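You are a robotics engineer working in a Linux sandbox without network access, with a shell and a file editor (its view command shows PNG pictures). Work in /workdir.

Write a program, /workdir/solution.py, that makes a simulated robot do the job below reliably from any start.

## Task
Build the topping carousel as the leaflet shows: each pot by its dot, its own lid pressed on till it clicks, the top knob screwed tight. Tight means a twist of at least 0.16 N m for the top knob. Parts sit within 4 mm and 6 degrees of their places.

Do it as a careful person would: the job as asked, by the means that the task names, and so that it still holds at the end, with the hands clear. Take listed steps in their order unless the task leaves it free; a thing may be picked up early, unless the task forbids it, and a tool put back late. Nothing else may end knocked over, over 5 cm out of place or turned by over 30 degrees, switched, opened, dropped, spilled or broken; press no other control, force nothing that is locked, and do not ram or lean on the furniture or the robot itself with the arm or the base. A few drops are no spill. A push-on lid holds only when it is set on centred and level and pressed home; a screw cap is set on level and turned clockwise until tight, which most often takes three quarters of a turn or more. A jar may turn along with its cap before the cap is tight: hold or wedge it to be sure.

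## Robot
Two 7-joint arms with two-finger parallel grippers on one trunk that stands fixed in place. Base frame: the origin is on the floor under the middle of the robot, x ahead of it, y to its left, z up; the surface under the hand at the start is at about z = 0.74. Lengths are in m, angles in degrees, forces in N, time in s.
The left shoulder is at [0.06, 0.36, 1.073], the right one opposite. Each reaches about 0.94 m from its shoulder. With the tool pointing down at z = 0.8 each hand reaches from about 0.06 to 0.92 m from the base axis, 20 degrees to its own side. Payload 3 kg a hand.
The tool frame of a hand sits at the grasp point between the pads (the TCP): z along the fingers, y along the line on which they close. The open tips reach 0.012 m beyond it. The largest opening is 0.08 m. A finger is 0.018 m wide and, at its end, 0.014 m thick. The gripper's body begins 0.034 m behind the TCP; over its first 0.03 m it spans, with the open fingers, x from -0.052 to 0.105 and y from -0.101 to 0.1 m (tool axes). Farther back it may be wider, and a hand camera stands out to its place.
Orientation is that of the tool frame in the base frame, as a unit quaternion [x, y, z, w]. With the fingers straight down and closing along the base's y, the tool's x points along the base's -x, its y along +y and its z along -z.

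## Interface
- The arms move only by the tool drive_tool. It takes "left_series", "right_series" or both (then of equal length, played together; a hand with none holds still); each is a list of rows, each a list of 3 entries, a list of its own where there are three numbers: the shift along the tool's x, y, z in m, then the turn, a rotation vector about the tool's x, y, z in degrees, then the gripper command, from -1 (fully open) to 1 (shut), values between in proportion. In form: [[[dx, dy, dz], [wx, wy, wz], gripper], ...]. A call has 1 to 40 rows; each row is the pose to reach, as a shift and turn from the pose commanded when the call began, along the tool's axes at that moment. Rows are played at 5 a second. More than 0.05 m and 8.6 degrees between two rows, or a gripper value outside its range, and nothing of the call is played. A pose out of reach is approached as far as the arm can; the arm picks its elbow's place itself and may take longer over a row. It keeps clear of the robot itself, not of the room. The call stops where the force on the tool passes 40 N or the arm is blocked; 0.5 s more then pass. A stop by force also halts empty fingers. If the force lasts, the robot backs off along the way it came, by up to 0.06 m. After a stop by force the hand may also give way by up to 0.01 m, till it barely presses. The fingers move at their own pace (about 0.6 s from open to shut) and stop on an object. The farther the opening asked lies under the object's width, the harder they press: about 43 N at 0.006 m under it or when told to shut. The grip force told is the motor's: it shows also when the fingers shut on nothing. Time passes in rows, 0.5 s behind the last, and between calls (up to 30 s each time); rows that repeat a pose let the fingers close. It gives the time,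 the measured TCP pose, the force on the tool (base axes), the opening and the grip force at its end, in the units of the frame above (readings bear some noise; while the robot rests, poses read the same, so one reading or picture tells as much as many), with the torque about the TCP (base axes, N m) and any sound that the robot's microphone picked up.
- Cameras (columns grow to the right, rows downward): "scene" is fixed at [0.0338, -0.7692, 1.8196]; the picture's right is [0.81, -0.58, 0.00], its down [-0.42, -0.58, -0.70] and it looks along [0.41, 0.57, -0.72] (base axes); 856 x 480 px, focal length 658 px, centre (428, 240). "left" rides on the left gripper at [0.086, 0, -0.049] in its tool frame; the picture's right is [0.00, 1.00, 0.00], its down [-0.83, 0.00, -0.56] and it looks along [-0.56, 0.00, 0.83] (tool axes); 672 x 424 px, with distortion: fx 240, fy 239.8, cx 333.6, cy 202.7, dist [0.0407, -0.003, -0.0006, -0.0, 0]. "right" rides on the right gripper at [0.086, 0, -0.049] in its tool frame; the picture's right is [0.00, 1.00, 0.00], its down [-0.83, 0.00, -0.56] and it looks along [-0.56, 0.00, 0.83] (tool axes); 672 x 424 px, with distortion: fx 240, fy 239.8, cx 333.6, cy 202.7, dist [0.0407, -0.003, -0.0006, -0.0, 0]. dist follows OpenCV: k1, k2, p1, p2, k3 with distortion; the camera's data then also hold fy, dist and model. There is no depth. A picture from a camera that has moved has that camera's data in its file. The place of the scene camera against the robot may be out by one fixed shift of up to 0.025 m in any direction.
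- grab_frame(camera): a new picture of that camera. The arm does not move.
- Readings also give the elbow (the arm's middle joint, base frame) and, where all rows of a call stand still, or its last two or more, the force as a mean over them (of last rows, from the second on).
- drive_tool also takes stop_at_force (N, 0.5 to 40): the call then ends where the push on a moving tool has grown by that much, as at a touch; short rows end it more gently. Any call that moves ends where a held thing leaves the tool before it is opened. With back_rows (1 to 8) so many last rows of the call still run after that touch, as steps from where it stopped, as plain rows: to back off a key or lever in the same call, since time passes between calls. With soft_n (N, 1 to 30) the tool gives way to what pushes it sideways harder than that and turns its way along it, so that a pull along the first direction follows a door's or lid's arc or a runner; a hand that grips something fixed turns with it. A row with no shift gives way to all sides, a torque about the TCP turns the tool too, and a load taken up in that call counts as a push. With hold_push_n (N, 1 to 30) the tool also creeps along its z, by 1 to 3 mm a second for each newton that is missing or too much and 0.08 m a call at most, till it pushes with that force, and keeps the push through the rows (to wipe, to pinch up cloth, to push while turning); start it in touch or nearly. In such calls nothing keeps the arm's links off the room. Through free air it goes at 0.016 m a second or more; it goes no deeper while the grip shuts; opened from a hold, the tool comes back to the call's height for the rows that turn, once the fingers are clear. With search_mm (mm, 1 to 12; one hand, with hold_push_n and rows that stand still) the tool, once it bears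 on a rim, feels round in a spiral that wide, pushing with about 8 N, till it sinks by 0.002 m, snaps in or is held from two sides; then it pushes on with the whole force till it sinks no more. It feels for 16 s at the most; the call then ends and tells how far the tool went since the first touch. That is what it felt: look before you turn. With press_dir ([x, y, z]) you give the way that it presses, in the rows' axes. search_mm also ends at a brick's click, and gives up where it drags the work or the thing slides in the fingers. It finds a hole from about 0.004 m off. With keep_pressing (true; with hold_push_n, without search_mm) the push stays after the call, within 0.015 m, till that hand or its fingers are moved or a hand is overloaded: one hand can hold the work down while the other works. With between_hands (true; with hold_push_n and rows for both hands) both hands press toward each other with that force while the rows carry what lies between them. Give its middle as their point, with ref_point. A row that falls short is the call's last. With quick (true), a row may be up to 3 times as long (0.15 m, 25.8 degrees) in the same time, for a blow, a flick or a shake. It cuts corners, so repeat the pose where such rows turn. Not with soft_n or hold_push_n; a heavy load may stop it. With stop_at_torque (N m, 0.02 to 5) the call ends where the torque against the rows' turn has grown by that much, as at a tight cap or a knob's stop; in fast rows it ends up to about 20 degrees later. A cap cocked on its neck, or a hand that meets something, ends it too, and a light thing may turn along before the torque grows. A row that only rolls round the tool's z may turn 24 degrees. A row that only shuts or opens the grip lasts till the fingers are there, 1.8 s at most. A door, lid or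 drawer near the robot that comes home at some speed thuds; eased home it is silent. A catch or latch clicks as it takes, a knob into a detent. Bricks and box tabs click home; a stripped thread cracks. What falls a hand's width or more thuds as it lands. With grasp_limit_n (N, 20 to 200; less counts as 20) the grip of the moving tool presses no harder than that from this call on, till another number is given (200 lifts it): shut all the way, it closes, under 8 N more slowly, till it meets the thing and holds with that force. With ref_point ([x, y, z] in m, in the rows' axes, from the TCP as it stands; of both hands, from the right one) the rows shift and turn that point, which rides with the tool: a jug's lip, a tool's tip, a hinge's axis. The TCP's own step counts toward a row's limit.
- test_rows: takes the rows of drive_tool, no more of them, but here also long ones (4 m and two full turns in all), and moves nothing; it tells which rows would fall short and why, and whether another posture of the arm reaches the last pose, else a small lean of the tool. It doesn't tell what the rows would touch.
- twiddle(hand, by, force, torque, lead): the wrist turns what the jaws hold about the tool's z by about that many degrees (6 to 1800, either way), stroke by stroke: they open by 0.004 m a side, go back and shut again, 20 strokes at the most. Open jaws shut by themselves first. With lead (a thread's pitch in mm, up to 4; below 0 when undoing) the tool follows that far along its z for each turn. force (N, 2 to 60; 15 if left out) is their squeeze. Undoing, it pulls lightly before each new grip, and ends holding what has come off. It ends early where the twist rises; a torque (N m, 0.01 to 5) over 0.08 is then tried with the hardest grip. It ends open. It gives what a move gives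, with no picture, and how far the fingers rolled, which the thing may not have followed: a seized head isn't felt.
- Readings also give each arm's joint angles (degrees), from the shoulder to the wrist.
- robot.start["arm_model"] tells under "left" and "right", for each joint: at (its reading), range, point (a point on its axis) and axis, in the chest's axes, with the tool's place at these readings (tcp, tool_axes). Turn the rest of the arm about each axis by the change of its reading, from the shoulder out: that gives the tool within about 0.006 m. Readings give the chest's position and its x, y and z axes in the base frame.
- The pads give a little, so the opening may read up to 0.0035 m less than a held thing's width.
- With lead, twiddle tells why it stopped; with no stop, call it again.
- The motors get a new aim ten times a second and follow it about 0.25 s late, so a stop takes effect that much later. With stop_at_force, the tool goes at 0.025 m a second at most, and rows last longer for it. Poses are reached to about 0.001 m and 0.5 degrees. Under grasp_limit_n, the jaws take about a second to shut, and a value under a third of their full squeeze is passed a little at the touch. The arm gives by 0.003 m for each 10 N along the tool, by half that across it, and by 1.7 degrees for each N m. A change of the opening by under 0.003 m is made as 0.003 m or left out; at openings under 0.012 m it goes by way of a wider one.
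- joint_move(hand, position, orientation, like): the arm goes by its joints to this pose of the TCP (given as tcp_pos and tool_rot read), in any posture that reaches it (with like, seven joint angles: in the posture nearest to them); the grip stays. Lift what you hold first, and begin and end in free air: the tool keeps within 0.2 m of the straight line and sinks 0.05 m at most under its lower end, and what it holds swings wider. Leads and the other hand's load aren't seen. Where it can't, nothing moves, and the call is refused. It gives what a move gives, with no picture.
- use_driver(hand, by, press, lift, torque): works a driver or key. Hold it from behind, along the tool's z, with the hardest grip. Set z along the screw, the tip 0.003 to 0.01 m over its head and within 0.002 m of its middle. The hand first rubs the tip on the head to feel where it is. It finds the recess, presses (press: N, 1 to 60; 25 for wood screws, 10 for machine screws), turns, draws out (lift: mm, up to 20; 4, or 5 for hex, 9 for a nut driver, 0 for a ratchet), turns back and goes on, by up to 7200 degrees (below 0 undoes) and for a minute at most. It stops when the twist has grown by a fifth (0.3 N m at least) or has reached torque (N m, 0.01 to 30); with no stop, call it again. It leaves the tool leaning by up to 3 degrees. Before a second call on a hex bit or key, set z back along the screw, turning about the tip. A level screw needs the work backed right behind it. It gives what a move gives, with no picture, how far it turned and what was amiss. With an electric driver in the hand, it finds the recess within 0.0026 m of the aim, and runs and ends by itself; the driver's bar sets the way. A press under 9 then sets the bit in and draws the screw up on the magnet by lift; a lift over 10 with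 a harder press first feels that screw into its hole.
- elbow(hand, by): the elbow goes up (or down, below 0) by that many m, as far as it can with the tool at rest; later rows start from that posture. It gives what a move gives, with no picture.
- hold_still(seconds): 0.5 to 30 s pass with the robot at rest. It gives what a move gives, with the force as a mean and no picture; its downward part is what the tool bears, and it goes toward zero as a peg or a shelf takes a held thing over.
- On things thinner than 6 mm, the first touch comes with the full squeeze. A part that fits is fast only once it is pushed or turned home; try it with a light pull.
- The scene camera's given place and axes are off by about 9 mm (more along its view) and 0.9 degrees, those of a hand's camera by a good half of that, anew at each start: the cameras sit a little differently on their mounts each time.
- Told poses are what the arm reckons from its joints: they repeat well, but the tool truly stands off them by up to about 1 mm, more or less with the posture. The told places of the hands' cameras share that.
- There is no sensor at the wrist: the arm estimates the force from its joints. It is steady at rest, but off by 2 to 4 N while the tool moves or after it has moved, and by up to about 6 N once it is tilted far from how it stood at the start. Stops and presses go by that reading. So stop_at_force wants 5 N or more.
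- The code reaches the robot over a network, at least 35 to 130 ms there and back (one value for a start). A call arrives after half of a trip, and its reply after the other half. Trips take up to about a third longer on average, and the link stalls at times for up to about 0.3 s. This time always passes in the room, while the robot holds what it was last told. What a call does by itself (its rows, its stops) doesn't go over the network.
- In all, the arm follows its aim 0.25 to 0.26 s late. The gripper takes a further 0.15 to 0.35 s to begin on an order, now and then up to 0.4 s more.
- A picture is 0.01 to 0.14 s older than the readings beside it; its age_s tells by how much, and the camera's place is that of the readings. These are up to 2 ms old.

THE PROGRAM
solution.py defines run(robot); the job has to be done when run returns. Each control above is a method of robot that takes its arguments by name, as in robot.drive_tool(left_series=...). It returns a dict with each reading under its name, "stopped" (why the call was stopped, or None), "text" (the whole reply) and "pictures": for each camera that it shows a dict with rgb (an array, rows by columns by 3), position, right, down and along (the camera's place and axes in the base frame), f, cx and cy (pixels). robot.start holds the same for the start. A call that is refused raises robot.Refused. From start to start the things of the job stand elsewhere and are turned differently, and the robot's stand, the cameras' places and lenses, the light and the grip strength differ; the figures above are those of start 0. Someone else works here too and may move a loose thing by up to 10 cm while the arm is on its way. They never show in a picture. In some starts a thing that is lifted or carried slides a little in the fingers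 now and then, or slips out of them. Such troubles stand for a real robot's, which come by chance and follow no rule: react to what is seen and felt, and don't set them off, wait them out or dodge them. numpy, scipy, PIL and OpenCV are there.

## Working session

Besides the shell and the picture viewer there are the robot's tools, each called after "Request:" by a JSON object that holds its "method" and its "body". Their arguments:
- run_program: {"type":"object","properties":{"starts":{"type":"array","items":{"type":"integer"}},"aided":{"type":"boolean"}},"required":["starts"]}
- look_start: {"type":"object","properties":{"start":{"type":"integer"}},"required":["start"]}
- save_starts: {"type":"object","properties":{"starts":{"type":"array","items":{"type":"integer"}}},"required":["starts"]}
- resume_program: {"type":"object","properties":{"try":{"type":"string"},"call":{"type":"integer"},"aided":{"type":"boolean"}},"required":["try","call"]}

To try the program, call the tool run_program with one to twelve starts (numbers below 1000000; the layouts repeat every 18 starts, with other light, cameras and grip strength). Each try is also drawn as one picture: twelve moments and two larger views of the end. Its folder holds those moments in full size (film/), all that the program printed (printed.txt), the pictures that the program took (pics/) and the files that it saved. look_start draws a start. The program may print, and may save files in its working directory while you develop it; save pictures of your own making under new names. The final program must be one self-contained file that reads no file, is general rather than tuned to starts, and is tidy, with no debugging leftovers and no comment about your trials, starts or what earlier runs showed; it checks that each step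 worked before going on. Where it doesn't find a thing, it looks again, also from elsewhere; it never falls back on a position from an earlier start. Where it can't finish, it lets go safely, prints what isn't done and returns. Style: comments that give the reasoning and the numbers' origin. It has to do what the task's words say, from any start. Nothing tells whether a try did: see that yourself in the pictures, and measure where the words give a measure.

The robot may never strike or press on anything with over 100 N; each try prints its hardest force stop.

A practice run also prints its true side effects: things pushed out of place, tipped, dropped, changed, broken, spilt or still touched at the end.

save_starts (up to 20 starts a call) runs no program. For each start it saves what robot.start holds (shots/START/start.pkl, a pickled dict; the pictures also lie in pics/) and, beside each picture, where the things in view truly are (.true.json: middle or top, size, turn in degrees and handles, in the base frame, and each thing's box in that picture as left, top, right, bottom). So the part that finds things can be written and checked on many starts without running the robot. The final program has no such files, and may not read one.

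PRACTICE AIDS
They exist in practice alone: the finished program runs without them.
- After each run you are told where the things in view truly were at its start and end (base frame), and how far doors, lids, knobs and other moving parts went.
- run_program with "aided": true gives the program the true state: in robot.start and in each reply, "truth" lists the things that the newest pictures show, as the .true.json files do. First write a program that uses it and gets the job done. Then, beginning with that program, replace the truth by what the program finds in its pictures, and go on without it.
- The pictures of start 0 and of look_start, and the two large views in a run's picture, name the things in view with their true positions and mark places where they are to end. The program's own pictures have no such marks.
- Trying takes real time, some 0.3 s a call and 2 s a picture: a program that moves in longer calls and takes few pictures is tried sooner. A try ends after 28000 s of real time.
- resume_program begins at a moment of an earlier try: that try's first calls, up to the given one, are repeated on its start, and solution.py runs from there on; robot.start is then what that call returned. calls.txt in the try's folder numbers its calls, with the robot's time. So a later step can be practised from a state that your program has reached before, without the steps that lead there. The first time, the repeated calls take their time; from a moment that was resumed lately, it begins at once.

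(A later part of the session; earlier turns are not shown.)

```bash
cd /workdir; cat dev/src/40_arm* dev/src/50_table*
```

```text
# ---------------------------------------------------------------------------- moving

# Where a hand waits while the other one works, and its yaw there.
PARKING = {"left": (np.array([0.33, 0.47, 1.15]), 0), "right": (np.array([0.33, -0.55, 1.15]), -20)}


class Chain:
    """An arm's joints, to judge poses before the arm is sent there."""

    def __init__(self, model, chest):
        self.at, self.range = np.radians(model["at"]), np.array(model["range"], float)
        self.points = np.array(model["point"]) + chest
        self.axes = np.array(model["axis"]) / np.linalg.norm(model["axis"], axis=1)[:, None]
        self.cross = np.cross(np.eye(3), self.axes[:, None])
        self.tcp = np.array(model["tcp"]) + chest
        self.tool = Rotation.from_matrix(np.transpose(model["tool_axes"])).as_matrix()
        self.shoulder, self.sense = self.points[0], -np.sign(self.axes[0, 2])

    def forward(self, angles):
        turn, shift = np.tile(np.eye(3), (len(angles), 1, 1)), np.zeros((len(angles), 3))
        points, axes = [], []
        for point, axis, cross, angle in zip(self.points, self.axes, self.cross, (angles - self.at).T):
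            points.append(turn @ point + shift)
            axes.append(turn @ axis)
            angle = angle[:, None, None]
            turn = turn @ (np.eye(3) + np.sin(angle) * cross + (1 - np.cos(angle)) * (cross @ cross))
            shift = points[-1] - turn @ point
        return turn @ self.tcp + shift, turn @ self.tool, np.stack(points, 1), np.stack(axes, 1)

    def solve(self, tcps, yaws, tools):
        """How strained the arm is at each pose (infinite if out of reach), and its joints'
        angles there, with the elbow straight up."""
        azimuth = np.arctan2(*(tcps - self.shoulder).T[1::-1])
        angles = np.tile(np.radians([0, 30, 0, 110, 0, 50, 0]), (len(tcps), 1))
        angles[:, 0], angles[:, 6] = -self.sense * azimuth, self.sense * (np.radians(yaws) - azimuth)
        for damping in [1e-3] * 7 + [3e-5] * 7:
            tcp, tool, points, axes = self.forward(angles)
            # A radian counts as 0.2 m, the length of hand and wrist.
            twist = Rotation.from_matrix(tools @ tool.transpose(0, 2, 1)).as_rotvec()
            error = np.c_[tcps - tcp, 0.2 * twist]
            slopes = np.concatenate([np.cross(axes, tcp[:, None] - points), 0.2 * axes], 2)
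            slopes[:, 2] = 0
            normal = slopes.transpose(0, 2, 1) @ slopes + damping * np.eye(6)
            change = (slopes @ np.linalg.solve(normal, error[..., None]))[..., 0]
            angles += change / np.maximum(1, abs(change).max(1) / 0.4)[:, None]
            angles[:, 3] = np.maximum(angles[:, 3], np.radians(28))
        angles = np.degrees(angles)
        # The controller stops stretching 27 degrees short of the elbow's end. Elsewhere it may
        # pick a slightly different posture, so strain begins well before a joint's end.
        spare = np.minimum(angles - self.range[:, 0] - [8, 8, 0, 28, 8, 8, 8], self.range[:, 1] - angles - 8)
        strain = (np.maximum([37, 27, 0, 28, 37, 32, 39] - spare, 0) ** 2).sum(1) / 25 ** 2
        feasible = (np.linalg.norm(error, axis=1) < 0.002) & (spare > 0).all(1)
        return np.where(feasible, strain, np.inf), angles


class Arm:
    """One arm. Rows count from the pose last commanded, which no reply tells, so it is
    tracked here as the aim."""

    def __init__(self, robot, side):
        self.robot, self.side = robot, side
        self.chain = Chain(robot.start["arm_model"][side], np.array(robot.start["chest position"]))
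        self.heard, self.parked = "", False
        # The other arm's shoulder and the middle of its parked hand.
        self.neighbour = np.array([self.chain.shoulder * [1, -1, 1],
                                   PARKING["right" if side == "left" else "left"][0] + 0.08 * UP])
        # The thing in the fingers: its place and axes in the tool frame, and the opening on it.
        self.held = self.hold = self.span = None
        self.read(robot.start)
        self.aim, self.aim_tool, self.opening = self.tcp, self.tool, OPEN
        picture = robot.start["pictures"].get(side) or self.picture()
        self.camera = Camera(picture, self.tcp, self.tool)

    def read(self, reply):
        self.tcp = np.array(reply[f"{self.side}_tcp_pos"])
        self.tool = Rotation.from_quat(reply[f"{self.side}_tool_rot"]).as_matrix()
        self.width = reply[f"{self.side}_width"]
        self.force = np.array(reply[f"{self.side}_contact_force"])
        self.joints = reply[f"{self.side}_joint angles"]
        self.heard += str(reply.get("heard") or "")
        if self.held:
            self.held.pos = self.tcp + self.tool @ self.hold[0]
            self.held.rot = self.tool @ self.hold[1]

    def take(self, thing):
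        """From now on the thing rides with the tool, as it lies now."""
        self.held, self.span = thing, self.width
        self.hold = (thing.pos - self.tcp) @ self.tool, self.tool.T @ thing.rot

    def load(self):
        """Points on the held thing, in the tool frame."""
        return self.hold[0] + self.held.shape.skin @ self.hold[1].T if self.held else np.zeros((0, 3))

    def tcp_for(self, place, tool=None):
        """Where the TCP has to be to put the held thing's underside at this place."""
        return place - (self.aim_tool if tool is None else tool) @ self.hold[0]

    def picture(self):
        return self.robot.grab_frame(camera=self.side)["pictures"][self.side]

    def look(self):
        return View(self.picture(), self.camera, self.width)

    def angles(self):
        """Yaw and pitch of the aim. The yaw counts on past 180 as the last joint does."""
        rough = bearing(self.aim - self.chain.shoulder) + self.chain.sense * self.joints[6]
        yaw = rough + wrap(bearing(self.aim_tool[:, 1]) - 90 - rough)
        return yaw, np.degrees(np.arcsin(self.aim_tool[:, 2] @ heading(yaw)))

    def order(self, control, **arguments):
        try:
            reply = getattr(self.robot, control)(**arguments)
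        except self.robot.Refused as refusal:
            raise Trouble(f"the robot refused: {refusal}") from refusal
        self.read(reply)
        return reply

    def move(self, place=None, yaw=None, pitch=None, opening=None, step=0.045, rest=0, via=(), **options):
        """Go in straight lines, then stay for some rows. True if a touch ended the move."""
        start = np.array([*self.aim, *self.angles()])
        goal = start.copy()
        for part, value in ((slice(3), place), (3, yaw), (4, pitch)):
            goal[part] = start[part] if value is None else value
        self.opening = self.opening if opening is None else opening
        self.parked = False
        poses = []
        for a, b in itertools.pairwise([start, *via, goal]):
            # A row may turn 8.6 degrees; 7 leaves room to take out a small sideways lean.
            count = int(max(np.linalg.norm((b - a)[:3]) / step, np.linalg.norm((b - a)[3:]) / 7)) + 1
            poses.extend(np.linspace(a, b, count + 1)[1:])
        poses = np.array(poses + [goal] * rest)
        while len(poses):
            # A call takes 40 rows, and its turns have to stay under half a turn.
            count = (np.linalg.norm(poses[:40, 3:] - poses[0, 3:], axis=1) < 150).sum()
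            if self.play(poses[:count], options):
                return True
            poses = poses[count:]
        return False

    def play(self, poses, options):
        origin, tools = self.aim, tool_rotation(poses[:, 3], poses[:, 4])
        turns = Rotation.from_matrix(self.aim_tool.T @ tools).as_rotvec(degrees=True)
        grip = float(np.clip(1 - 2 * self.opening / OPEN, -1, 1))
        rows = [[shift.tolist(), turn.tolist(), grip]
                for shift, turn in zip((poses[:, :3] - origin) @ self.aim_tool, turns)]
        reply = self.order("drive_tool", **{f"{self.side}_series": rows}, **options)
        note(self, reply, poses[-1], options)  # DBG
        stopped = reply["stopped"]
        short = "out of reach" in reply["text"] and np.linalg.norm(self.tcp - poses[-1, :3]) > 0.003
        self.aim, self.aim_tool = poses[-1, :3], tools[-1]
        if stopped and "row's line" in stopped:
            along = (self.aim - origin) / (np.linalg.norm(self.aim - origin) + 1e-9)
            self.aim = origin + along * (along @ (self.tcp - origin))
        elif stopped or short or "search_mm" in options:
            self.aim, self.aim_tool = self.tcp, self.tool
        else:
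            self.follow_reading()
        if self.held and self.width < self.span - 0.006:
            self.held.doubted, self.held = True, None
            raise Trouble("it slipped out of the fingers")
        if short:
            raise Trouble("a pose was out of reach")
        if stopped and not options:
            raise Trouble(stopped)
        return bool(stopped)

    def straighten(self, place, yaw):
        """Go there by the joints and end with the elbow up. Under rows it wanders round, and
        near the shoulder it can flip over, until a joint is at its end."""
        tool = tool_rotation([yaw], [0])
        angles = self.chain.solve(np.array([place]), [yaw], tool)[1][0]
        self.order("joint_move", hand=self.side, position=list(place), like=angles.tolist(),
                   orientation=Rotation.from_matrix(tool[0]).as_quat().tolist())
        self.aim, self.aim_tool = np.array(place), tool[0]
        self.follow_reading()
        note("straighten", self.side, self.joints)  # DBG

    def follow_reading(self):
        """The tool scatters by 0.5 mm about the commanded pose, so a reading corrects the aim
        only in part, unless they differ by much more, as they do after a push."""
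        gap = self.tcp - self.aim
        turn = Rotation.from_matrix(self.tool @ self.aim_tool.T).as_rotvec()
        self.aim = self.aim + gap * (1 if np.linalg.norm(gap) > 0.003 else 0.15)
        turn *= 1 if np.linalg.norm(turn) > np.radians(2) else 0.15
        self.aim_tool = Rotation.from_rotvec(turn).as_matrix() @ self.aim_tool

    def lower(self, z, step=0.0015, force=6):
        """Lower the held thing's underside to z, or till it touches. Contacts are stiff
        (3.3 N a mm) and a stop comes 0.3 s late, hence the short steps."""
        return self.move(self.tcp_for(at_height(self.aim + self.aim_tool @ self.hold[0], z)),
                         step=step, stop_at_force=force)

    def rise(self, by):
        self.move(self.aim + by * UP, step=0.025, rest=1)

    def twiddle(self, degrees, torque):
        """Turn the knob down its M8 thread (1.25 mm a turn). True if it would go no farther:
        the twist reached that torque, or the pads slipped, as they do from about 0.35 N m on."""
        reply = self.order("twiddle", hand=self.side, by=degrees, force=30, torque=torque, lead=1.25)
        self.aim, self.aim_tool, self.opening = self.tcp, self.tool, self.width
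        note("twiddle", self.tcp, self.width, reply.get("fingers rolled"), reply["stopped"], reply.get("heard"), reply[f"{self.side}_torque"], reply["text"][-200:].split("strokes")[-1].replace("\n", "|"))  # DBG
        stopped = reply["stopped"]
        if stopped and "torque" not in stopped and "too hard" not in stopped:
            raise Trouble(stopped)
        return bool(stopped)

    def let_go(self):
        """Open no wider than it takes: the neighbours are close."""
        self.held = None
        self.move(opening=self.span + CLEARANCE, rest=2)

    def body(self, poses, width):
        """For poses (x, y, z, yaw, pitch): the strain, and points all over hand, load and forearm."""
        tools = tool_rotation(poses[:, 3], poses[:, 4])
        strain, angles = self.chain.solve(poses[:, :3], poses[:, 3], tools)
        joints, axes = self.chain.forward(np.radians(angles))[2:]
        own = np.vstack([surface(finger_boxes(width), 0.006), BODY, self.load()])
        back = axes[:, 4] * self.chain.sense
        wrist = np.stack([np.cross(axes[:, 5], back), axes[:, 5], back], 1)
        points = np.hstack([poses[:, None, :3] + own @ tools.transpose(0, 2, 1),
                            joints[:, 4:5] + FOREARM @ wrist, joints[:, 3:4] + 0.08 * HALF_BALL])
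        # Shoulder and hand are each about 0.1 m in radius, and the controller keeps a gap to them.
        near = np.linalg.norm(points[:, ::7, None] - self.neighbour, axis=3).min((1, 2))
        return strain + 8 * ramp(near, 0.2, 0.13), points


# ---------------------------------------------------------------------------- the table

TRAY_SIZES = (0.332, 0.332), (0.332, 0.312)
LEAFLET_HEIGHT, LEAFLET_LEAN = 0.27, 0.52      # it goes back 0.52 m for each m up
YAW_STEP = 10                                  # grips are chosen among yaws this far apart
BERTH = 0.014                                  # a gap this wide counts as wholly safe


class Table:
    """The parts, and the room that there is between them."""

    def __init__(self):
        kinds = [("foot", "white"), ("ring", "black"), ("turntable", "wood"), ("spacer", "black"),
                 ("tier", "wood"), ("knob", "brass"), ("bottle", "green"), ("bottle", "red"),
                 *itertools.product(("pot", "lid"), DOTS)]
        self.things = [Thing(kind, colour) for kind, colour in kinds]
        self["foot"].done = True               # it stays where it stands
        self.ground = Relief(TABLE_Z)          # the table and the trays' floors
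        self.rims, self.leaflet = Relief(0), Relief(0)
        self.right_end, self.left_end, self.far_end = -2.0, 2.0, 2.0
        self.first_yaw = None

    def __getitem__(self, name):
        return next(thing for thing in self.things if thing.name == name)

    def known(self):
        return [thing for thing in self.things if thing.pos is not None]

    def level(self, place):
        return float(self.ground.at(place))

    def footing(self, points):
        """How low the fingers may go."""
        return np.maximum(self.ground.at(points), self.rims.at(points)) + 0.0015

    def rest(self, thing):
        """A fit scatters by 1 mm in height, but nothing reaches into the ground."""
        thing.pos = thing.pos + max(0, self.level(thing.pos) - thing.bottom) * UP

    def base(self):
        """The part of the carousel that shows best where it stands and how it is turned."""
        return self["turntable" if self["turntable"].done else "foot"]

    def is_due(self, thing):
        return all(self[name].done for name in ORDER[:ORDER.index(thing.name)])

    def seat(self, thing):
        """The part that a thing goes onto, the thing's place there, and the height of the
        rim or tip that it has to get past."""
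        if thing.kind == "pot":
            guide = self["turntable"]
            well = WELL_CIRCLE * heading(60 * DOTS.index(thing.colour))
            return guide, guide.to_base(well + 0.0045 * UP), guide.pos[2] + 0.014
        if thing.kind == "lid":
            guide = self[f"{thing.colour} pot"]
            return guide, guide.pos + 0.0323 * UP, guide.top
< truncated lines 283-306 >
....max() < 0.005 and thing.tilt < 6 and abs(turn) < 4

    def settle(self, thing):
        thing.pos, thing.rot = at_height(thing.pos, self.seat(thing)[1][2]), about_z(thing.yaw)
        thing.done = True

    # ------------------------------------------------------------------------ room to move

    def read_room(self, views):
        """Find the table's ends, the trays and the leaflet."""
        floor = Floor(views)
        laid = [floor.seen(view, np.log(view.image * view.camera.gain + 1), TABLE_Z) for view in views]

        # The table's grain runs along y and stripes it every 0.02 m; walls and floor have none.
        grain = np.zeros(floor.x.shape, np.float32)
        for shade, weight in laid:
            fine, coarse = (cv2.GaussianBlur(np.float32(shade.mean(2)), (0, 0), sigmaX=2, sigmaY=blur)
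                            for blur in (0.6, 2.0))
            whole = cv2.erode(np.float32(weight > 0.5), np.ones((9, 9)))
            grain = np.maximum(grain, cv2.medianBlur(abs(fine - coarse), 5) * whole)
        grained = floor.smooth(np.float32(grain > 0.007), 0.012) > 0.5
        across = grained[(floor.x[:, 0] > 0.3) & (floor.x[:, 0] < 0.65)].mean(0) > 0.6
        self.right_end, self.left_end = np.percentile(floor.y[0, across], [0, 100])
        top = self.inland(floor.points) > 0

        # The logarithm of blue over red is about -0.3 to -0.7 on the table, above 0 on a tray.
        cool = (sum((shade[..., 2] - shade[..., 0]) * weight for shade, weight in laid)
                - 0.1) / (sum(weight for _, weight in laid) + 0.1)
        slate = np.float32(ramp(cool, -0.25, 0.05) * top)
        forms = list(itertools.product(TRAY_SIZES, range(-8, 9)))
        scores = [floor.framed(slate, size, yaw) for size, yaw in forms]
        trays = [(middle, *forms[layer]) for middle, layer in floor.peaks(scores, 2, spacing=0.33, least=0.3)]
        note("trays", [(np.round(t[0], 3), *t[1:], round(float(np.max(scores, 0)[floor.near(t[0], 0.003)].max()), 2)) for t in trays])  # DBG
        for middle, size, yaw in trays:
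            # A rim is 0.005 m wide, and its place is known to 0.003 m.
            for relief, more, z in ((self.ground, 0, TABLE_Z + TRAY_FLOOR),
                                    (self.rims, 0.006, TABLE_Z + TRAY_RIM), (self.rims, -0.016, 0)):
                relief.draw(cv2.boxPoints((middle, np.add(size, more), yaw)), z)

        # The leaflet stands behind the trays, 0.2 to 0.4 cooler than the table beside it.
        back = max((cv2.boxPoints(tray)[:, 0].max() for tray in trays), default=self["foot"].pos[0] + 0.15)
        paper = (cool > np.median(cool[:, across], 1)[:, None] + 0.16) & (floor.x > back) & top
        self.far_end = floor.x.max()
        for patch in self.patches(floor, paper, 0.02):
            front = np.percentile(patch[:, 0], 1)
            sides = np.percentile(patch[patch[:, 0] < front + 0.03, 1], [0, 100]) + [-0.01, 0.01]
            self.far_end = front + LEAFLET_LEAN * LEAFLET_HEIGHT + 0.02
            for rise in np.arange(0, LEAFLET_HEIGHT, 0.01):
                strip = itertools.product((front + LEAFLET_LEAN * rise, self.far_end), sides)
                self.leaflet.draw(np.array(list(strip)), TABLE_Z + rise + 0.01)
            note("leaflet", front, sides)  # DBG
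        note("room", self.right_end, self.left_end, self.far_end)  # DBG

    @staticmethod
    def patches(floor, mask, least_area):
        joined = cv2.morphologyEx(np.uint8(mask), cv2.MORPH_CLOSE, np.ones((5, 5)))
        count, labels = cv2.connectedComponents(joined)
        patches = [np.float32(floor.points[labels == i]) for i in range(1, count)]
        return [patch for patch in patches if len(patch) * floor.STEP ** 2 > least_area]

    def inland(self, points):
        """How far places lie from the table's nearest end; its front is at x = 0.25 or nearer."""
        x, y = points[..., 0], points[..., 1]
        return np.min([x - 0.25, self.far_end - x, y - self.right_end, self.left_end - y], 0)

    def off_walls(self, points):
        """The least gap of each set of points to the walls beyond the left and the far end."""
        return np.minimum(self.left_end + 0.015 - points[..., 1], self.far_end - points[..., 0]).min(-1)

    def relief(self, skip=()):
        """The heights of all that stands on the ground."""
        relief, skip = Relief(self.leaflet.heights), [thing.name for thing in skip if thing]
        pieces = [thing.to_base(piece) for thing in self.known() if thing.name not in skip
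                  for piece in thing.shape.pieces]
        for piece in sorted(pieces, key=lambda piece: piece[:, 2].max()):
            relief.draw(piece, piece[:, 2].max())
        return relief

    def judge(self, arm, poses, width, skip=()):
        """For poses (x, y, z, yaw, pitch): the arm's strain, and the least gap to anything on
        the way down to them."""
        strain, points = arm.body(poses, width)
        z, relief, gaps = points[..., 2], self.relief(skip), np.zeros(len(poses))
        clear = np.isfinite(strain) & (z > self.footing(points)).all(1)
        for margin in (0.002, 0.004, 0.006, 0.01, BERTH):
            if clear.any():
                clear[clear] = (z[clear] > relief.widened(margin).at(points[clear]) + margin).all(1)
                gaps[clear] = margin
        return strain, np.minimum(gaps, self.off_walls(points))

    def free_spots(self, thing, wish, away_from=()):
        """Flat places with room for the thing and the fingers, those near the wish first."""
        bare = np.uint8(self.relief([thing]).heights + self.rims.heights == 0)
        room = Relief(Relief.STEP * cv2.distanceTransform(bare, cv2.DIST_L2, 5))
        spots = np.array(list(itertools.product(np.arange(0.3, 1, 0.02), np.arange(-0.7, 1, 0.02))))
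        room = np.minimum(room.at(spots), self.inland(spots) - 0.02) - thing.shape.radius
        cost = np.where(room > 0.01, np.linalg.norm(spots - wish, axis=1) - 3 * np.minimum(room, 0.08), np.inf)
        for place in away_from:
            cost[np.linalg.norm(spots - place[:2], axis=1) < 0.11 + thing.shape.height] = np.inf
        found = []
        while len(found) < 10 and np.isfinite(cost).any():
            spot = spots[cost.argmin()]
            found.append(at_height(spot, self.level(spot)))
            cost[np.linalg.norm(spots - spot, axis=1) < 0.07] = np.inf
        return found

    # ------------------------------------------------------------------------ following things

    def slack(self, thing):
        """How far a thing may be off, along and about x, y and z."""
        spin = 5 * (thing.kind in FLAT)
        if thing.done or thing.tilt < 0.01 and abs(thing.pos[2] - self.level(thing.pos)) < 0.005:
            return 0.004, 0.004, 0.0015, 0, 0, spin
        return 0.004, 0.004, 0.003, 4, 4, 4

    def confirm(self, views, thing, span, slack=None, turns=(0,), lifts=(0,)):
        """Fit a thing that should be about where it was last known. False if it is not there."""
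        before = thing.pos, thing.rot
        align(views, thing, span, self.known(), turns, lifts, step=max(0.0015, span / 25))
        adjust(views, [thing], slack or self.slack(thing), self.known())
        edges, colour = evidence(views, thing, self.known())
        note("confirm", thing.name, thing.pos, ((thing.pos - before[0]) * 1000).round(1), "yaw %.1f tilt %.1f e %.2f c %.2f" % (thing.yaw, thing.tilt, edges, colour))  # DBG
        if edges > SEEN + 0.1 * (colour < 0.3):     # colours fade in the hand's shadow
            thing.doubted = False
            return True
        thing.pos, thing.rot = before
        return False

    def confirm_base(self, views):
        """Follow the carousel: its turntable spins at a touch, and the whole may be moved."""
        base = self.base()
        pos, rot = base.pos, base.rot
        spins = base.kind == "turntable"
        slack = (0.004, 0.004, 0, 0, 0, 5 * spins)
        for span, turns in ((0.005, range(-6, 7, 2)), (0.11, range(-30, 30, 4))):
            if self.confirm(views, base, span, slack, turns if spins else (0,)):
                break
        else:
            return False
        if spins:
            self.read_dots(views)
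        self["foot"].doubted = False
        turn = base.rot @ rot.T
        for thing in self.known():
            if thing.done and thing is not base:
                thing.pos, thing.rot = base.pos + turn @ (thing.pos - pos), turn @ thing.rot
        return True

    def watch(self, view, skip=()):
        """Mark loose things that lie in plain view and yet show neither edges nor colour there."""
        for thing in self.known():
            loose = not thing.done or thing.kind in ("pot", "bottle")
            steep = apart(view.eye, thing.pos) < 1.5 * (view.eye[2] - thing.top)
            if loose and steep and thing not in skip and thing.in_plain_view(view, self.known()):
                if max(evidence([view], thing, self.known())) < SEEN:
                    note("doubt", thing.name, evidence([view], thing, self.known()))  # DBG
                    thing.doubted = True

    def search(self, views, things):
        """Find things that stand upright on the ground, anywhere that the views show."""
        floor, trials = Floor(views), []
        for thing in things:
            thing.pos = None
        allowed = (self.inland(floor.points) > 0) & (self.relief().at(floor.points) < TABLE_Z + 0.01)
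        for thing in things:
            for place, yaw in floor.standing(thing, allowed):
                trial = thing.put(at_height(place, self.level(place)), about_z(yaw))
                near = [view for view in views if apart(view.eye, place) < 1.2 * (view.eye[2] - TABLE_Z)]
                turns = {"tier": range(-9, 10, 3), "turntable": range(0, 60, 4)}.get(thing.kind, [0])
                align(near, trial, 0.018, self.known(), turns, step=0.003)
                align(near, trial, 0.002, self.known(), step=0.001)
                edges, colour = evidence(near, trial, self.known())
                note("  trial", thing.name, trial.pos, "e %.2f c %.2f" % (edges, colour))  # DBG
                if edges > SEEN and colour > 0.3:
                    trials.append((edges * np.sqrt(colour), thing, trial, near))
        for _, thing, trial, near in sorted(trials, key=lambda entry: -entry[0]):
            clash = any(apart(other.pos, trial.pos) < 0.8 * (other.shape.profile[0, 0] + trial.shape.profile[0, 0])
                        for other in self.known())
            if thing.pos is None and not clash:
                thing.pos, thing.rot, thing.doubted = trial.pos, trial.rot, False
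                adjust(near, [thing], self.slack(thing), self.known(), reaches=(2.5, 1.5))
                if thing.kind == "turntable":
                    self.read_dots(near)
                note("found", thing.name, thing.pos, thing.yaw, _)  # DBG

    def search_fallen(self, views, thing):
        """Find a thing that may stand, lie or lean on anything, or have dropped into its seat."""
        # From afar, three kinds look alike at both ends. A lid most likely faces as it did before.
        alike = thing.kind in ("ring", "lid", "spacer")
        facing = thing.rot[:, 2] + UP / 2 if thing.kind == "lid" else UP
        self.search(views, [thing])
        upright = thing.put(thing.pos, thing.rot)
        trials = [upright] if thing.pos is not None else []
        thing.pos, others = None, [other for other in self.known() if other is not thing]
        floor, flat = Floor(views), thing.kind in FLAT
        spins = {"tier": range(0, 180, 15), "turntable": range(0, 60, 15)}.get(thing.kind, [0])
        tilts = range(0, 46 if flat else 91 if alike else 181, 15)     # the wide parts don't turn over
        turns = [Rotation.from_rotvec(tilt * heading(azimuth), degrees=True).as_matrix() @ about_z(spin)
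                 for tilt in tilts for spin in spins for azimuth
                 in np.linspace(0, 360, max(1, round(24 * np.sin(np.radians(tilt)))), endpoint=False)]
        heights = np.maximum(self.relief().at(floor.points), self.ground.at(floor.points))
        heights[self.inland(floor.points) < 0] = np.inf
        middle = 0.007 if flat else thing.shape.height / 2
        starts = [[thing.put(place - middle * turn[:, 2], turn) for turn in turns]
                  for place in floor.blobs(thing, others, heights)]
        if self.is_due(thing):
            starts.append([thing.put(self.seat(thing)[1], about_z(spin)) for spin in spins])
        for poses in starts:
            near = sorted(views, key=lambda view: np.linalg.norm(view.eye - poses[0].pos))[:4]
            scores = [align(near, pose, 0.012, others, lifts=np.arange(-0.012, 0.013, 0.004), step=0.003)
                      for pose in poses]
            for index in np.argsort(scores)[-8:]:
                adjust(near, [poses[index]], (0.01, 0.01, 0.01, 15, 15, 15), others, (5, 4, 3, 2, 1.5, 1.5))
                trials.append(poses[index])

        # Heavy ballast favours the pose that explains the most edges.
        # A free fit always does a little better than one held upright, which gets a head start.
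        best = 0.0
        for trial in trials:
            near = sorted(views, key=lambda view: np.linalg.norm(view.eye - trial.pos))[:4]
            edges, colour = evidence(near, trial, others)
            merit = evidence(near, trial, others, ballast=40 * len(near))[0] * np.sqrt(colour)
            merit *= 1.15 if trial is upright else 1
            note("  trial", thing.name, trial.pos, "tilt %.0f e %.2f c %.2f m %.3f" % (trial.tilt, edges, colour, merit))  # DBG
            if edges > SEEN and colour > 0.25 and trial.bottom > TABLE_Z - 0.004 and merit > best:
                thing.pos, thing.rot, best = trial.pos, trial.rot, merit
        if thing.pos is None:
            return
        if alike and thing.rot[:, 2] @ facing < 0:
            thing.turn_over()
        if thing.tilt < 4 and abs(thing.pos[2] - self.level(thing.pos)) < 0.004:
            thing.rot = about_z(thing.yaw)
        if thing.kind == "turntable":
            self.read_dots(views)
        note("fallen", thing.name, thing.pos, thing.rot[:, 2], "tilt %.0f m %.3f" % (thing.tilt, best))  # DBG

    def read_dots(self, views):
        """The turntable's outline repeats every 60 degrees; the dots' colours tell its yaw."""
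        turntable = self["turntable"]
        dots = turntable.to_base([DOT_CIRCLE * heading(60 * i) + 0.014 * UP for i in range(6)])
        votes = np.zeros((6, 6))
        for view in views:
            shown = view.sees(dots) & turntable.in_the_open(dots, view, self.known())
            votes += [view.sample(view.paint(colour), view.project(dots)) * shown for colour in DOTS]
        scores = [np.trace(np.roll(votes, -steps, 1)) for steps in range(6)]
        note("dots", np.round(scores, 1))  # DBG
        if max(scores) > scores[0] + 1:
            turntable.rot = turntable.rot @ about_z(60 * np.argmax(scores))
```

```bash
cd /workdir; sed -n 1,330p dev/src/60_job*
```

```text
# ---------------------------------------------------------------------------- the job

LOOK_HEIGHT = 1.1        # at this height the hand is clear of everything on the table
HOVER = 0.075            # from this far above a grip the camera sees the part past the fingers
TIGHT = 0.35             # N m: the 0.16 asked, and twice the scatter of the arm's estimate
TRIES = 12

# Pitches at which a part can be put in its place, best first. The spindle stands 0.155 m out of
# the foot, so for the low parts the hand leans and lets it pass between palm and camera.
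PITCHES = {"ring": (-40,), "turntable": (-40,), "spacer": (-40,), "knob": (0,), "tier": (0, 15, 30),
           "pot": (0, -15, 15, 30), "lid": (0, -15, 15), "bottle": (0, 20, 30, 42)}
TABLE_PITCHES = (0, 20, -20, 30, -35, 42, -48)
SHALLOWS = (0, 0.6, 1)
LEAN_RANGE = (-68, 22)   # beyond these pitches the hand meets the table before a low part does
SPINDLE_ROOM = 0.095     # so much of the spindle may stand above the TCP of the leaning hand

# Where to try a seat next, in steps of about its play. A picture tells least about the distance
# along the camera's view, the first axis here.
NUDGES = ((0, 0, 0), (-1, 0, 0), (1, 0, 0), (0, 1, 0), (0, -1, 0), (-2, 0, 0), (-1.3, 1.3, 0), (-1.3, -1.3, 0), (2, 0, 0))

Grip = collections.namedtuple("Grip", "arm yaw pitch shallow end_yaw")


def stand_off(load, pitch):
    """How high the TCP is when the load (points in the tool frame) is down, or the hand nearly."""
    up = tool_rotation(0, pitch)[2]
    return max(-(load @ up).min(), 0.004 - (BODY @ up).min())


def cheapest_lanes(tolls, stride, lane):
    """The way through rows of tolls, from middle lane to middle lane, that costs the least."""
    lanes = np.arange(tolls.shape[1])
    change = abs(lanes - lanes[:, None])
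    length = np.where(change <= 2, np.hypot(stride, lane * change), np.inf)
    total, sources = np.where(lanes == lanes.mean(), 0, np.inf), []
    for behind, ahead in itertools.pairwise(tolls):
        options = total + length * (behind + ahead[:, None])
        sources.append(options.argmin(1))
        total = options.min(1)
    way = [len(lanes) // 2]
    for source in sources[::-1]:
        way.append(source[way[-1]])
    return total[way[0]], way[::-1]


class Job:
    def __init__(self, robot):
        self.table = Table()
        self.arms = [Arm(robot, "left"), Arm(robot, "right")]
        self.tried = collections.defaultdict(list)     # the grips used on each part so far
        self.came_from = []                    # where the held part stood, if on the ground

    # ------------------------------------------------------------------------ getting about

    def route(self, arm, start, goal):
        """Poses between two others that clear everything.

        A load is carried low and round other things rather than over them, so that it
        comes to little harm should it slip.
        """
        table, stride = self.table, 0.022 if arm.held else 0.04
        relief = table.relief([arm.held]).widened(BERTH)
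        relief.heights = np.max([relief.heights, table.ground.heights, table.rims.heights], 0)
        count = int(max(apart(start, goal) / stride, np.linalg.norm((goal - start)[3:]) / 7)) + 2
        along = np.linspace(0, 1, count)
        # A short way with a wide turn may need the hand to draw in, rather than to step aside.
        across = bearing(goal - start) + 90 if apart(start, goal) > 0.15 else bearing(goal[:3] - arm.chain.shoulder)
        aside = np.outer(0.02 * np.arange(-12, 13), [*heading(across), 0, 0])
        ways = []
        for turning in ((0, 1), (0, 0.6), (0.4, 1)):       # turn all the way, early or late
            share = np.column_stack([along] * 3 + [ramp(along, *turning)] * 2)
            poses = ((start + share * (goal - start))[:, None] + aside).reshape(-1, 5)
            strain, points = arm.body(poses, max(arm.width, arm.opening))
            climb = (relief.at(points) + BERTH - points[..., 2]).max(1)
            if arm.held:
                fall = poses[:, 2] + climb - stand_off(arm.load(), start[4]) - TABLE_Z
                tolls = 1 + 40 * fall + 2 * (relief.at(poses) > TABLE_Z + 0.006) + 100 * (table.inland(poses) < 0.05)
            else:
                climb = np.maximum(climb, 0)
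                tolls = 1 + 10 * climb
            tolls += 30 * ramp(strain, 1, 5) + 300 * ramp(table.off_walls(points), BERTH, 0)
            poses[:, 2] += climb
            cost, lanes = cheapest_lanes(tolls.reshape(count, -1), max(apart(start, goal) / count, 0.01), 0.02)
            ways.append((cost, poses.reshape(count, -1, 5)[np.arange(count), lanes]))
            if cost < 2.1 * max(apart(start, goal), 0.01 * count):     # nothing is in the way
                break
        way = min(ways, key=lambda entry: entry[0])[1]
        way[[0, -1], 2] = np.maximum(way[[0, -1], 2], [start[2], goal[2]])
        # Each height holds for the neighbouring poses too, and is reached by a slope.
        steps = np.maximum(abs(np.arange(count) - np.arange(count)[:, None]) - 1, 0)
        way[:, 2] = (way[:, 2] - 1.2 * stride * steps).max(1)
        note("route", arm.side, "cost %.2f top %.3f low %.3f aside %.2f n %d" % (min(w[0] for w in ways), way[:, 2].max(), way[:, 2].min(), abs((way[:, :2] - start[:2]) @ aside[-1, :2]).max() / 0.24, count))  # DBG
        return way

    def travel(self, arm, place, yaw, pitch, opening=None):
        start, goal = np.array([*arm.aim, *arm.angles()]), np.array([*place, yaw, pitch])
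        way = self.route(arm, start, goal)
        if opening is not None and arm.aim[2] < way[0, 2] - 0.002:     # get clear before the jaws move
            arm.move(way[0, :3], rest=1)
        # The arm rounds corners, so it rests for a row at the top of a climb or descent.
        arm.move(place, yaw, pitch, opening, 0.035 if arm.held else 0.048, rest=1, via=[way[0], *way, way[-1]])

    def park(self, arm):
        """Draw a hand back to its own side, out of the other arm's way."""
        place, yaw = PARKING[arm.side]
        if not arm.parked:
            try:
                self.travel(arm, place, yaw, 0)
            except Trouble:
                arm.rise(max(0, LOOK_HEIGHT - arm.aim[2]))
            if abs(arm.joints[2]) > 10 or apart(arm.aim, place) > 0.01:
                arm.straighten(place, yaw)
            arm.parked = True

    def take_turn(self, arm):
        """Park the other hand, and this one too if its elbow has wandered far."""
        for other in self.arms:
            if other is not arm or abs(arm.joints[2]) > 40:
                self.park(other)

    def view_from(self, arm, eye, yaw, pitch):
        """Take a picture with the camera about there; a view cut short is still a view."""
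        with contextlib.suppress(Trouble):
            self.travel(arm, eye - tool_rotation(yaw, pitch) @ arm.camera.eye_in_tool, yaw, pitch, OPEN)
        return arm.look()

    def view_of(self, arm, place, distance, yaw, pitch):
        """A picture with this place in its middle, from nearby if the arm can't get just there."""
        eye = place - distance * tool_rotation(yaw, pitch) @ arm.camera.axes_in_tool[:, 2]
        inward = -heading(bearing(eye - arm.chain.shoulder))
        eyes = eye + np.array([back * inward + rise * UP for rise in (0, 0.05, 0.1, 0.15)
                               for back in (0, 0.05, -0.05, 0.1, -0.1, 0.15, 0.2, 0.25, 0.3)])
        tcps = eyes - tool_rotation(yaw, pitch) @ arm.camera.eye_in_tool
        strain, gaps = self.table.judge(arm, np.c_[tcps - 0.03 * UP, [[yaw, pitch]] * len(tcps)], OPEN)
        cost = np.linalg.norm(eyes - eye, axis=1) + 0.03 * strain + (gaps < BERTH)
        return self.view_from(arm, eyes[cost.argmin()], yaw, pitch) if cost.min() < 1 else arm.look()

    # ------------------------------------------------------------------------ finding things

    def overview(self, arm):
        """Three pictures from high over the arm's half of the table. The fingers hide one
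        side of each, so the camera faces three ways."""
        self.take_turn(arm)
        side = arm.chain.sense
        middle = 0.42 if side > 0 else -0.15
        return [self.view_from(arm, np.array([x, middle + side * y, z]), -side * yaw, pitch)
                for x, y, z, yaw, pitch in ((0.52, -0.02, 1.25, 0, -28), (0.62, 0.03, 1.22, 85, -25),
                                            (0.72, -0.1, 1.2, 160, -30))]

    def calibrate(self, arm, anchor):
        """Learn a camera's tint and seat from views of one large part, and return the views."""
        side, camera = arm.chain.sense, arm.camera
        for _ in range(3):
            camera.forget()
            views = self.overview(arm)
            camera.balance(views)
            self.table.search(views, [anchor])
            if anchor.pos is None:
                continue
            # Close views at other leans tell the camera's shift from its turn.
            sight = anchor.pos + [0, 0 if side > 0 else -0.12, 0.02]
            views += [self.view_of(arm, sight + offset * heading(90 - side * yaw), distance, -side * yaw, pitch)
                      for offset, distance, yaw, pitch in ((0.04, 0.33, 130, -5), (-0.04, 0.3, 70, -38),
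                                                           (0.05, 0.33, 30, 5), (-0.05, 0.3, -25, -20))]
            for reaches in ((12, 9, 6, 4), (3, 2, 1.5)):
                adjust(views, [anchor], (0.02, 0.02, 0.002, 0, 0, 5), (), reaches, camera)
            note("seat", arm.side, camera.shift * 1000, Rotation.from_matrix(camera.turn).as_rotvec(degrees=True), np.round([evidence([v], anchor)[0] for v in views], 2))  # DBG
            # If a view disagrees, the part was moved between the pictures.
            if all(evidence([view], anchor)[0] > 0.3 for view in views if anchor.in_plain_view(view, ())):
                camera.doubt = 0.003
                for view in views:
                    view.refresh()
                return views
        raise Trouble(f"the {anchor.name} is not to be made out")

    def survey(self):
        """Look over the table with each hand, calibrate both cameras and find every part."""
        table, (left, right) = self.table, self.arms
        for arm in self.arms:
            arm.move(at_height(arm.aim, max(arm.aim[2], LOOK_HEIGHT)))
        views = self.calibrate(right, table["foot"]) + self.calibrate(left, table["turntable"])
        table.read_dots(views)
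        table.first_yaw = table["turntable"].yaw
        table.read_room(views)
        table.search(views, [thing for thing in table.things if thing.pos is None])
        # With many flat parts on known levels in the fit, the cameras' seats come out better.
        for arm in self.arms:
            own = [view for view in views if view.camera is arm.camera]
            flat = [thing for thing in table.known() if thing.kind not in ("knob", "spacer", "bottle")
                    and min(apart(view.eye, thing.pos) for view in own) < 0.25]
            for thing in flat:
                thing.pos[2] = table.level(thing.pos)
            adjust(own, flat, (0.004, 0.004, 0, 0, 0, 5), table.known(), (2.5, 2, 1.5, 1.5), arm.camera)
            arm.camera.doubt = 0.0005
            note("seat", arm.side, arm.camera.shift * 1000, Rotation.from_matrix(arm.camera.turn).as_rotvec(degrees=True))  # DBG

    def look_at(self, place):
        """Pictures of a place from three sides, by the nearer hand."""
        arm = min(self.arms, key=lambda arm: apart(arm.chain.shoulder, place))
        self.take_turn(arm)
        facing, side = bearing(place - arm.chain.shoulder), arm.chain.sense
        return [self.view_of(arm, at_height(place, TABLE_Z + 0.03), 0.33, facing - side * yaw, pitch)
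                for yaw, pitch in ((-30, -10), (60, -15), (150, -15))]

    def find(self, thing):
        """Look for a thing where it was last known, then over the whole table."""
        note("find", thing.name)  # DBG
        table, was_done = self.table, thing.done
        if thing.kind == "foot":
            if not table.confirm_base(self.look_at(thing.pos)):
                raise Trouble("the carousel is not to be made out")
            return
        thing.done = False
        for _ in range(2):
            if thing.pos is None:
                table.search_fallen([view for arm in self.arms for view in self.overview(arm)], thing)
            if thing.pos is None:
                break
            views = self.look_at(thing.pos)
            if apart(thing.pos, table.base().pos) < 0.2 and thing.kind != "turntable":
                table.confirm_base(views)
            table.search_fallen(views, thing)
            if thing.pos is not None:
                for view in views:
                    table.watch(view, [thing])
                # A part that has dropped into its seat can stay, unless it has to click or be screwed.
                if table.is_due(thing) and table.seated(thing) and (was_done or thing.kind not in ("lid", "knob")):
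                    table.settle(thing)
                break
        thing.doubted = False

    # ------------------------------------------------------------------------ choosing a grip

    def costs(self, arm, tcps, yaws, pitch, width, skip, hover=HOVER):
        """For each yaw, how awkward it is to come down to a pose (infinite: impossible)."""
        poses = np.c_[tcps + np.zeros((len(yaws), 3)), yaws, np.full(len(yaws), pitch)]
        strain, gaps = self.table.judge(arm, poses, width + CLEARANCE, skip)
        strain += arm.chain.solve(poses[:, :3] + hover * UP, yaws, tool_rotation(yaws, pitch))[0]
        return 0.75 * strain + np.where(gaps > 0, 6 * ramp(gaps, BERTH, 0) ** 2, np.inf)

    def taking(self, thing, arm, yaws, pitch, shallow):
        """The costs of taking a thing. Grips like those that have failed on it cost more."""
        foot = self.table["foot"]
        skip = [thing, foot] if apart(foot.pos, thing.pos) < 0.01 else [thing]
        shyness = sum(ramp(abs(yaws - grip.yaw), 50, 0) for grip in self.tried[thing.name]
                      if (grip.arm, grip.pitch) == (arm, pitch))
        return (self.costs(arm, thing.grip_point(yaws, pitch, shallow), yaws, pitch, thing.width, skip)
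                + shyness + 2 * shallow)

    def best_grip(self, thing, goal, pitches, shallows=(0,), turn=(0, YAW_STEP), hover=HOVER, skip=()):
        """The best way to take a thing and set it down at goal with one hand, if there is any."""
        yaws, foot = np.arange(-230.0, 231, YAW_STEP), self.table["foot"]
        end_yaws = yaws + wrap(turn[0], YAW_STEP)
        turns = end_yaws - yaws[:, None]
        turning = np.where(abs(wrap(turns - turn[0], turn[1])) < 1, abs(turns) / 400, np.inf)
        # Round the spindle, the camera should face the middle: it then sees the whole turntable.
        if 0.03 < apart(foot.pos, goal) < 0.1:
            turning += 0.7 * (1 - np.cos(np.radians(end_yaws - bearing(foot.pos - goal))))
        least, best = np.inf, None
        for shallow, (rank, pitch), arm in itertools.product(shallows, enumerate(pitches), self.arms):
            if 2 * shallow + 0.7 * rank > least:
                continue
            taking = self.taking(thing, arm, yaws, pitch, shallow)
            if np.isinf(taking).all():
                continue
            tcps = thing.put(goal, np.eye(3)).grip_point(end_yaws, pitch, shallow)
            setting = self.costs(arm, tcps, end_yaws, pitch, thing.width, [thing, *skip], hover)
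            total = taking[:, None] + setting + turning + 0.7 * rank + 0.3 * arm.parked
            if total.min() < least:
                first, last = np.unravel_index(total.argmin(), total.shape)
                least, best = total.min(), Grip(arm, yaws[first], pitch, shallow, end_yaws[last])
        note("grip", thing.name, best and (round(float(least), 2), best.arm.side, *np.round(best[1:], 1).tolist()))  # DBG
        return best

    def release_height(self, thing):
        """The lowest that a part's underside gets while it is held."""
        seat = self.table.seat(thing)[1]
        if thing.kind in ("ring", "turntable"):
            return max(seat[2], SPINDLE_TIP - SPINDLE_ROOM - thing.shape.grip[0] - dip(-40))
        return seat[2]

    def hover_height(self, thing):
        """The height of a part's underside from which the camera sees its seat below it."""
        return self.table.seat(thing)[2] + (0.025 if thing.kind in STACK else 0.035)

    def grip_to_seat(self, thing):
        guide, seat, _ = self.table.seat(thing)
        goal = at_height(seat, self.release_height(thing))
        skip = [self.table["foot"]] if thing.kind in STACK else [guide] if thing.kind == "lid" else []
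        return self.best_grip(thing, goal, PITCHES[thing.kind], turn=self.table.turn_due(thing),
                              hover=self.hover_height(thing) - goal[2], skip=skip)

    def landing(self, arm, thing, load, yaw, pitch, spots):
        """The first spot where the hand can set a load down at this pitch, and the yaw for it."""
        yaws = yaw + np.arange(-180, 181, YAW_STEP)
        for spot in spots:
            tcp = spot + (stand_off(load, pitch) + 0.003) * UP
            cost = self.costs(arm, tcp, yaws, pitch, thing.width, [thing])
            if cost.min() < 5:
                return spot, yaws[np.argmin(cost + abs(yaws - yaw) / 200)]
        return None

    def move_aside(self, thing, away_from=()):
        """Set a thing on a free spot: away from some places, or else one from which it can go
        to its seat."""
        if not self.best_grip(thing, thing.pos, TABLE_PITCHES, SHALLOWS):
            return False
        middle = thing.pos[1] if away_from else (thing.pos[1] + self.table["foot"].pos[1]) / 2
        for spot in self.table.free_spots(thing, (0.45, middle), away_from):
            if away_from or self.grip_to_seat(thing.put(spot, thing.rot)):
                if grip := self.best_grip(thing, spot, TABLE_PITCHES, SHALLOWS):
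                    self.pick(thing, grip)
                    self.set_down(grip.arm, spot, grip.end_yaw, grip.pitch)
                    return True
        return False

    def stand_up(self, thing, away_from=()):
        """Grip a fallen or leaning thing across its axis and turn it upright by pitching the hand.

        The hand pitches through 90 degrees at the most, so a thing that lies on its head
        goes onto its side first; one that is hemmed in is first moved as it lies.
        """
        axis, options = thing.rot[:, 2], []
        yaws = wrap(bearing(axis), YAW_STEP) + np.arange(-230, 231, YAW_STEP)
        yaws = np.array([yaw for yaw in yaws if abs(axis @ heading(yaw + 90)) < 0.2])
        # A thing rights itself from well within the lean at which it would topple.
        play = 0.6 * np.degrees(np.arctan2(thing.shape.profile[0, 0], thing.shape.height / 2))
        for arm, pitch, shallow in itertools.product(self.arms, (LEAN_RANGE[1], 10, -5, -20, -45), SHALLOWS):
            for yaw, cost in zip(yaws, self.taking(thing, arm, yaws, pitch, shallow)):
                lean = np.degrees(np.arctan2(axis @ heading(yaw), axis[2]))
```

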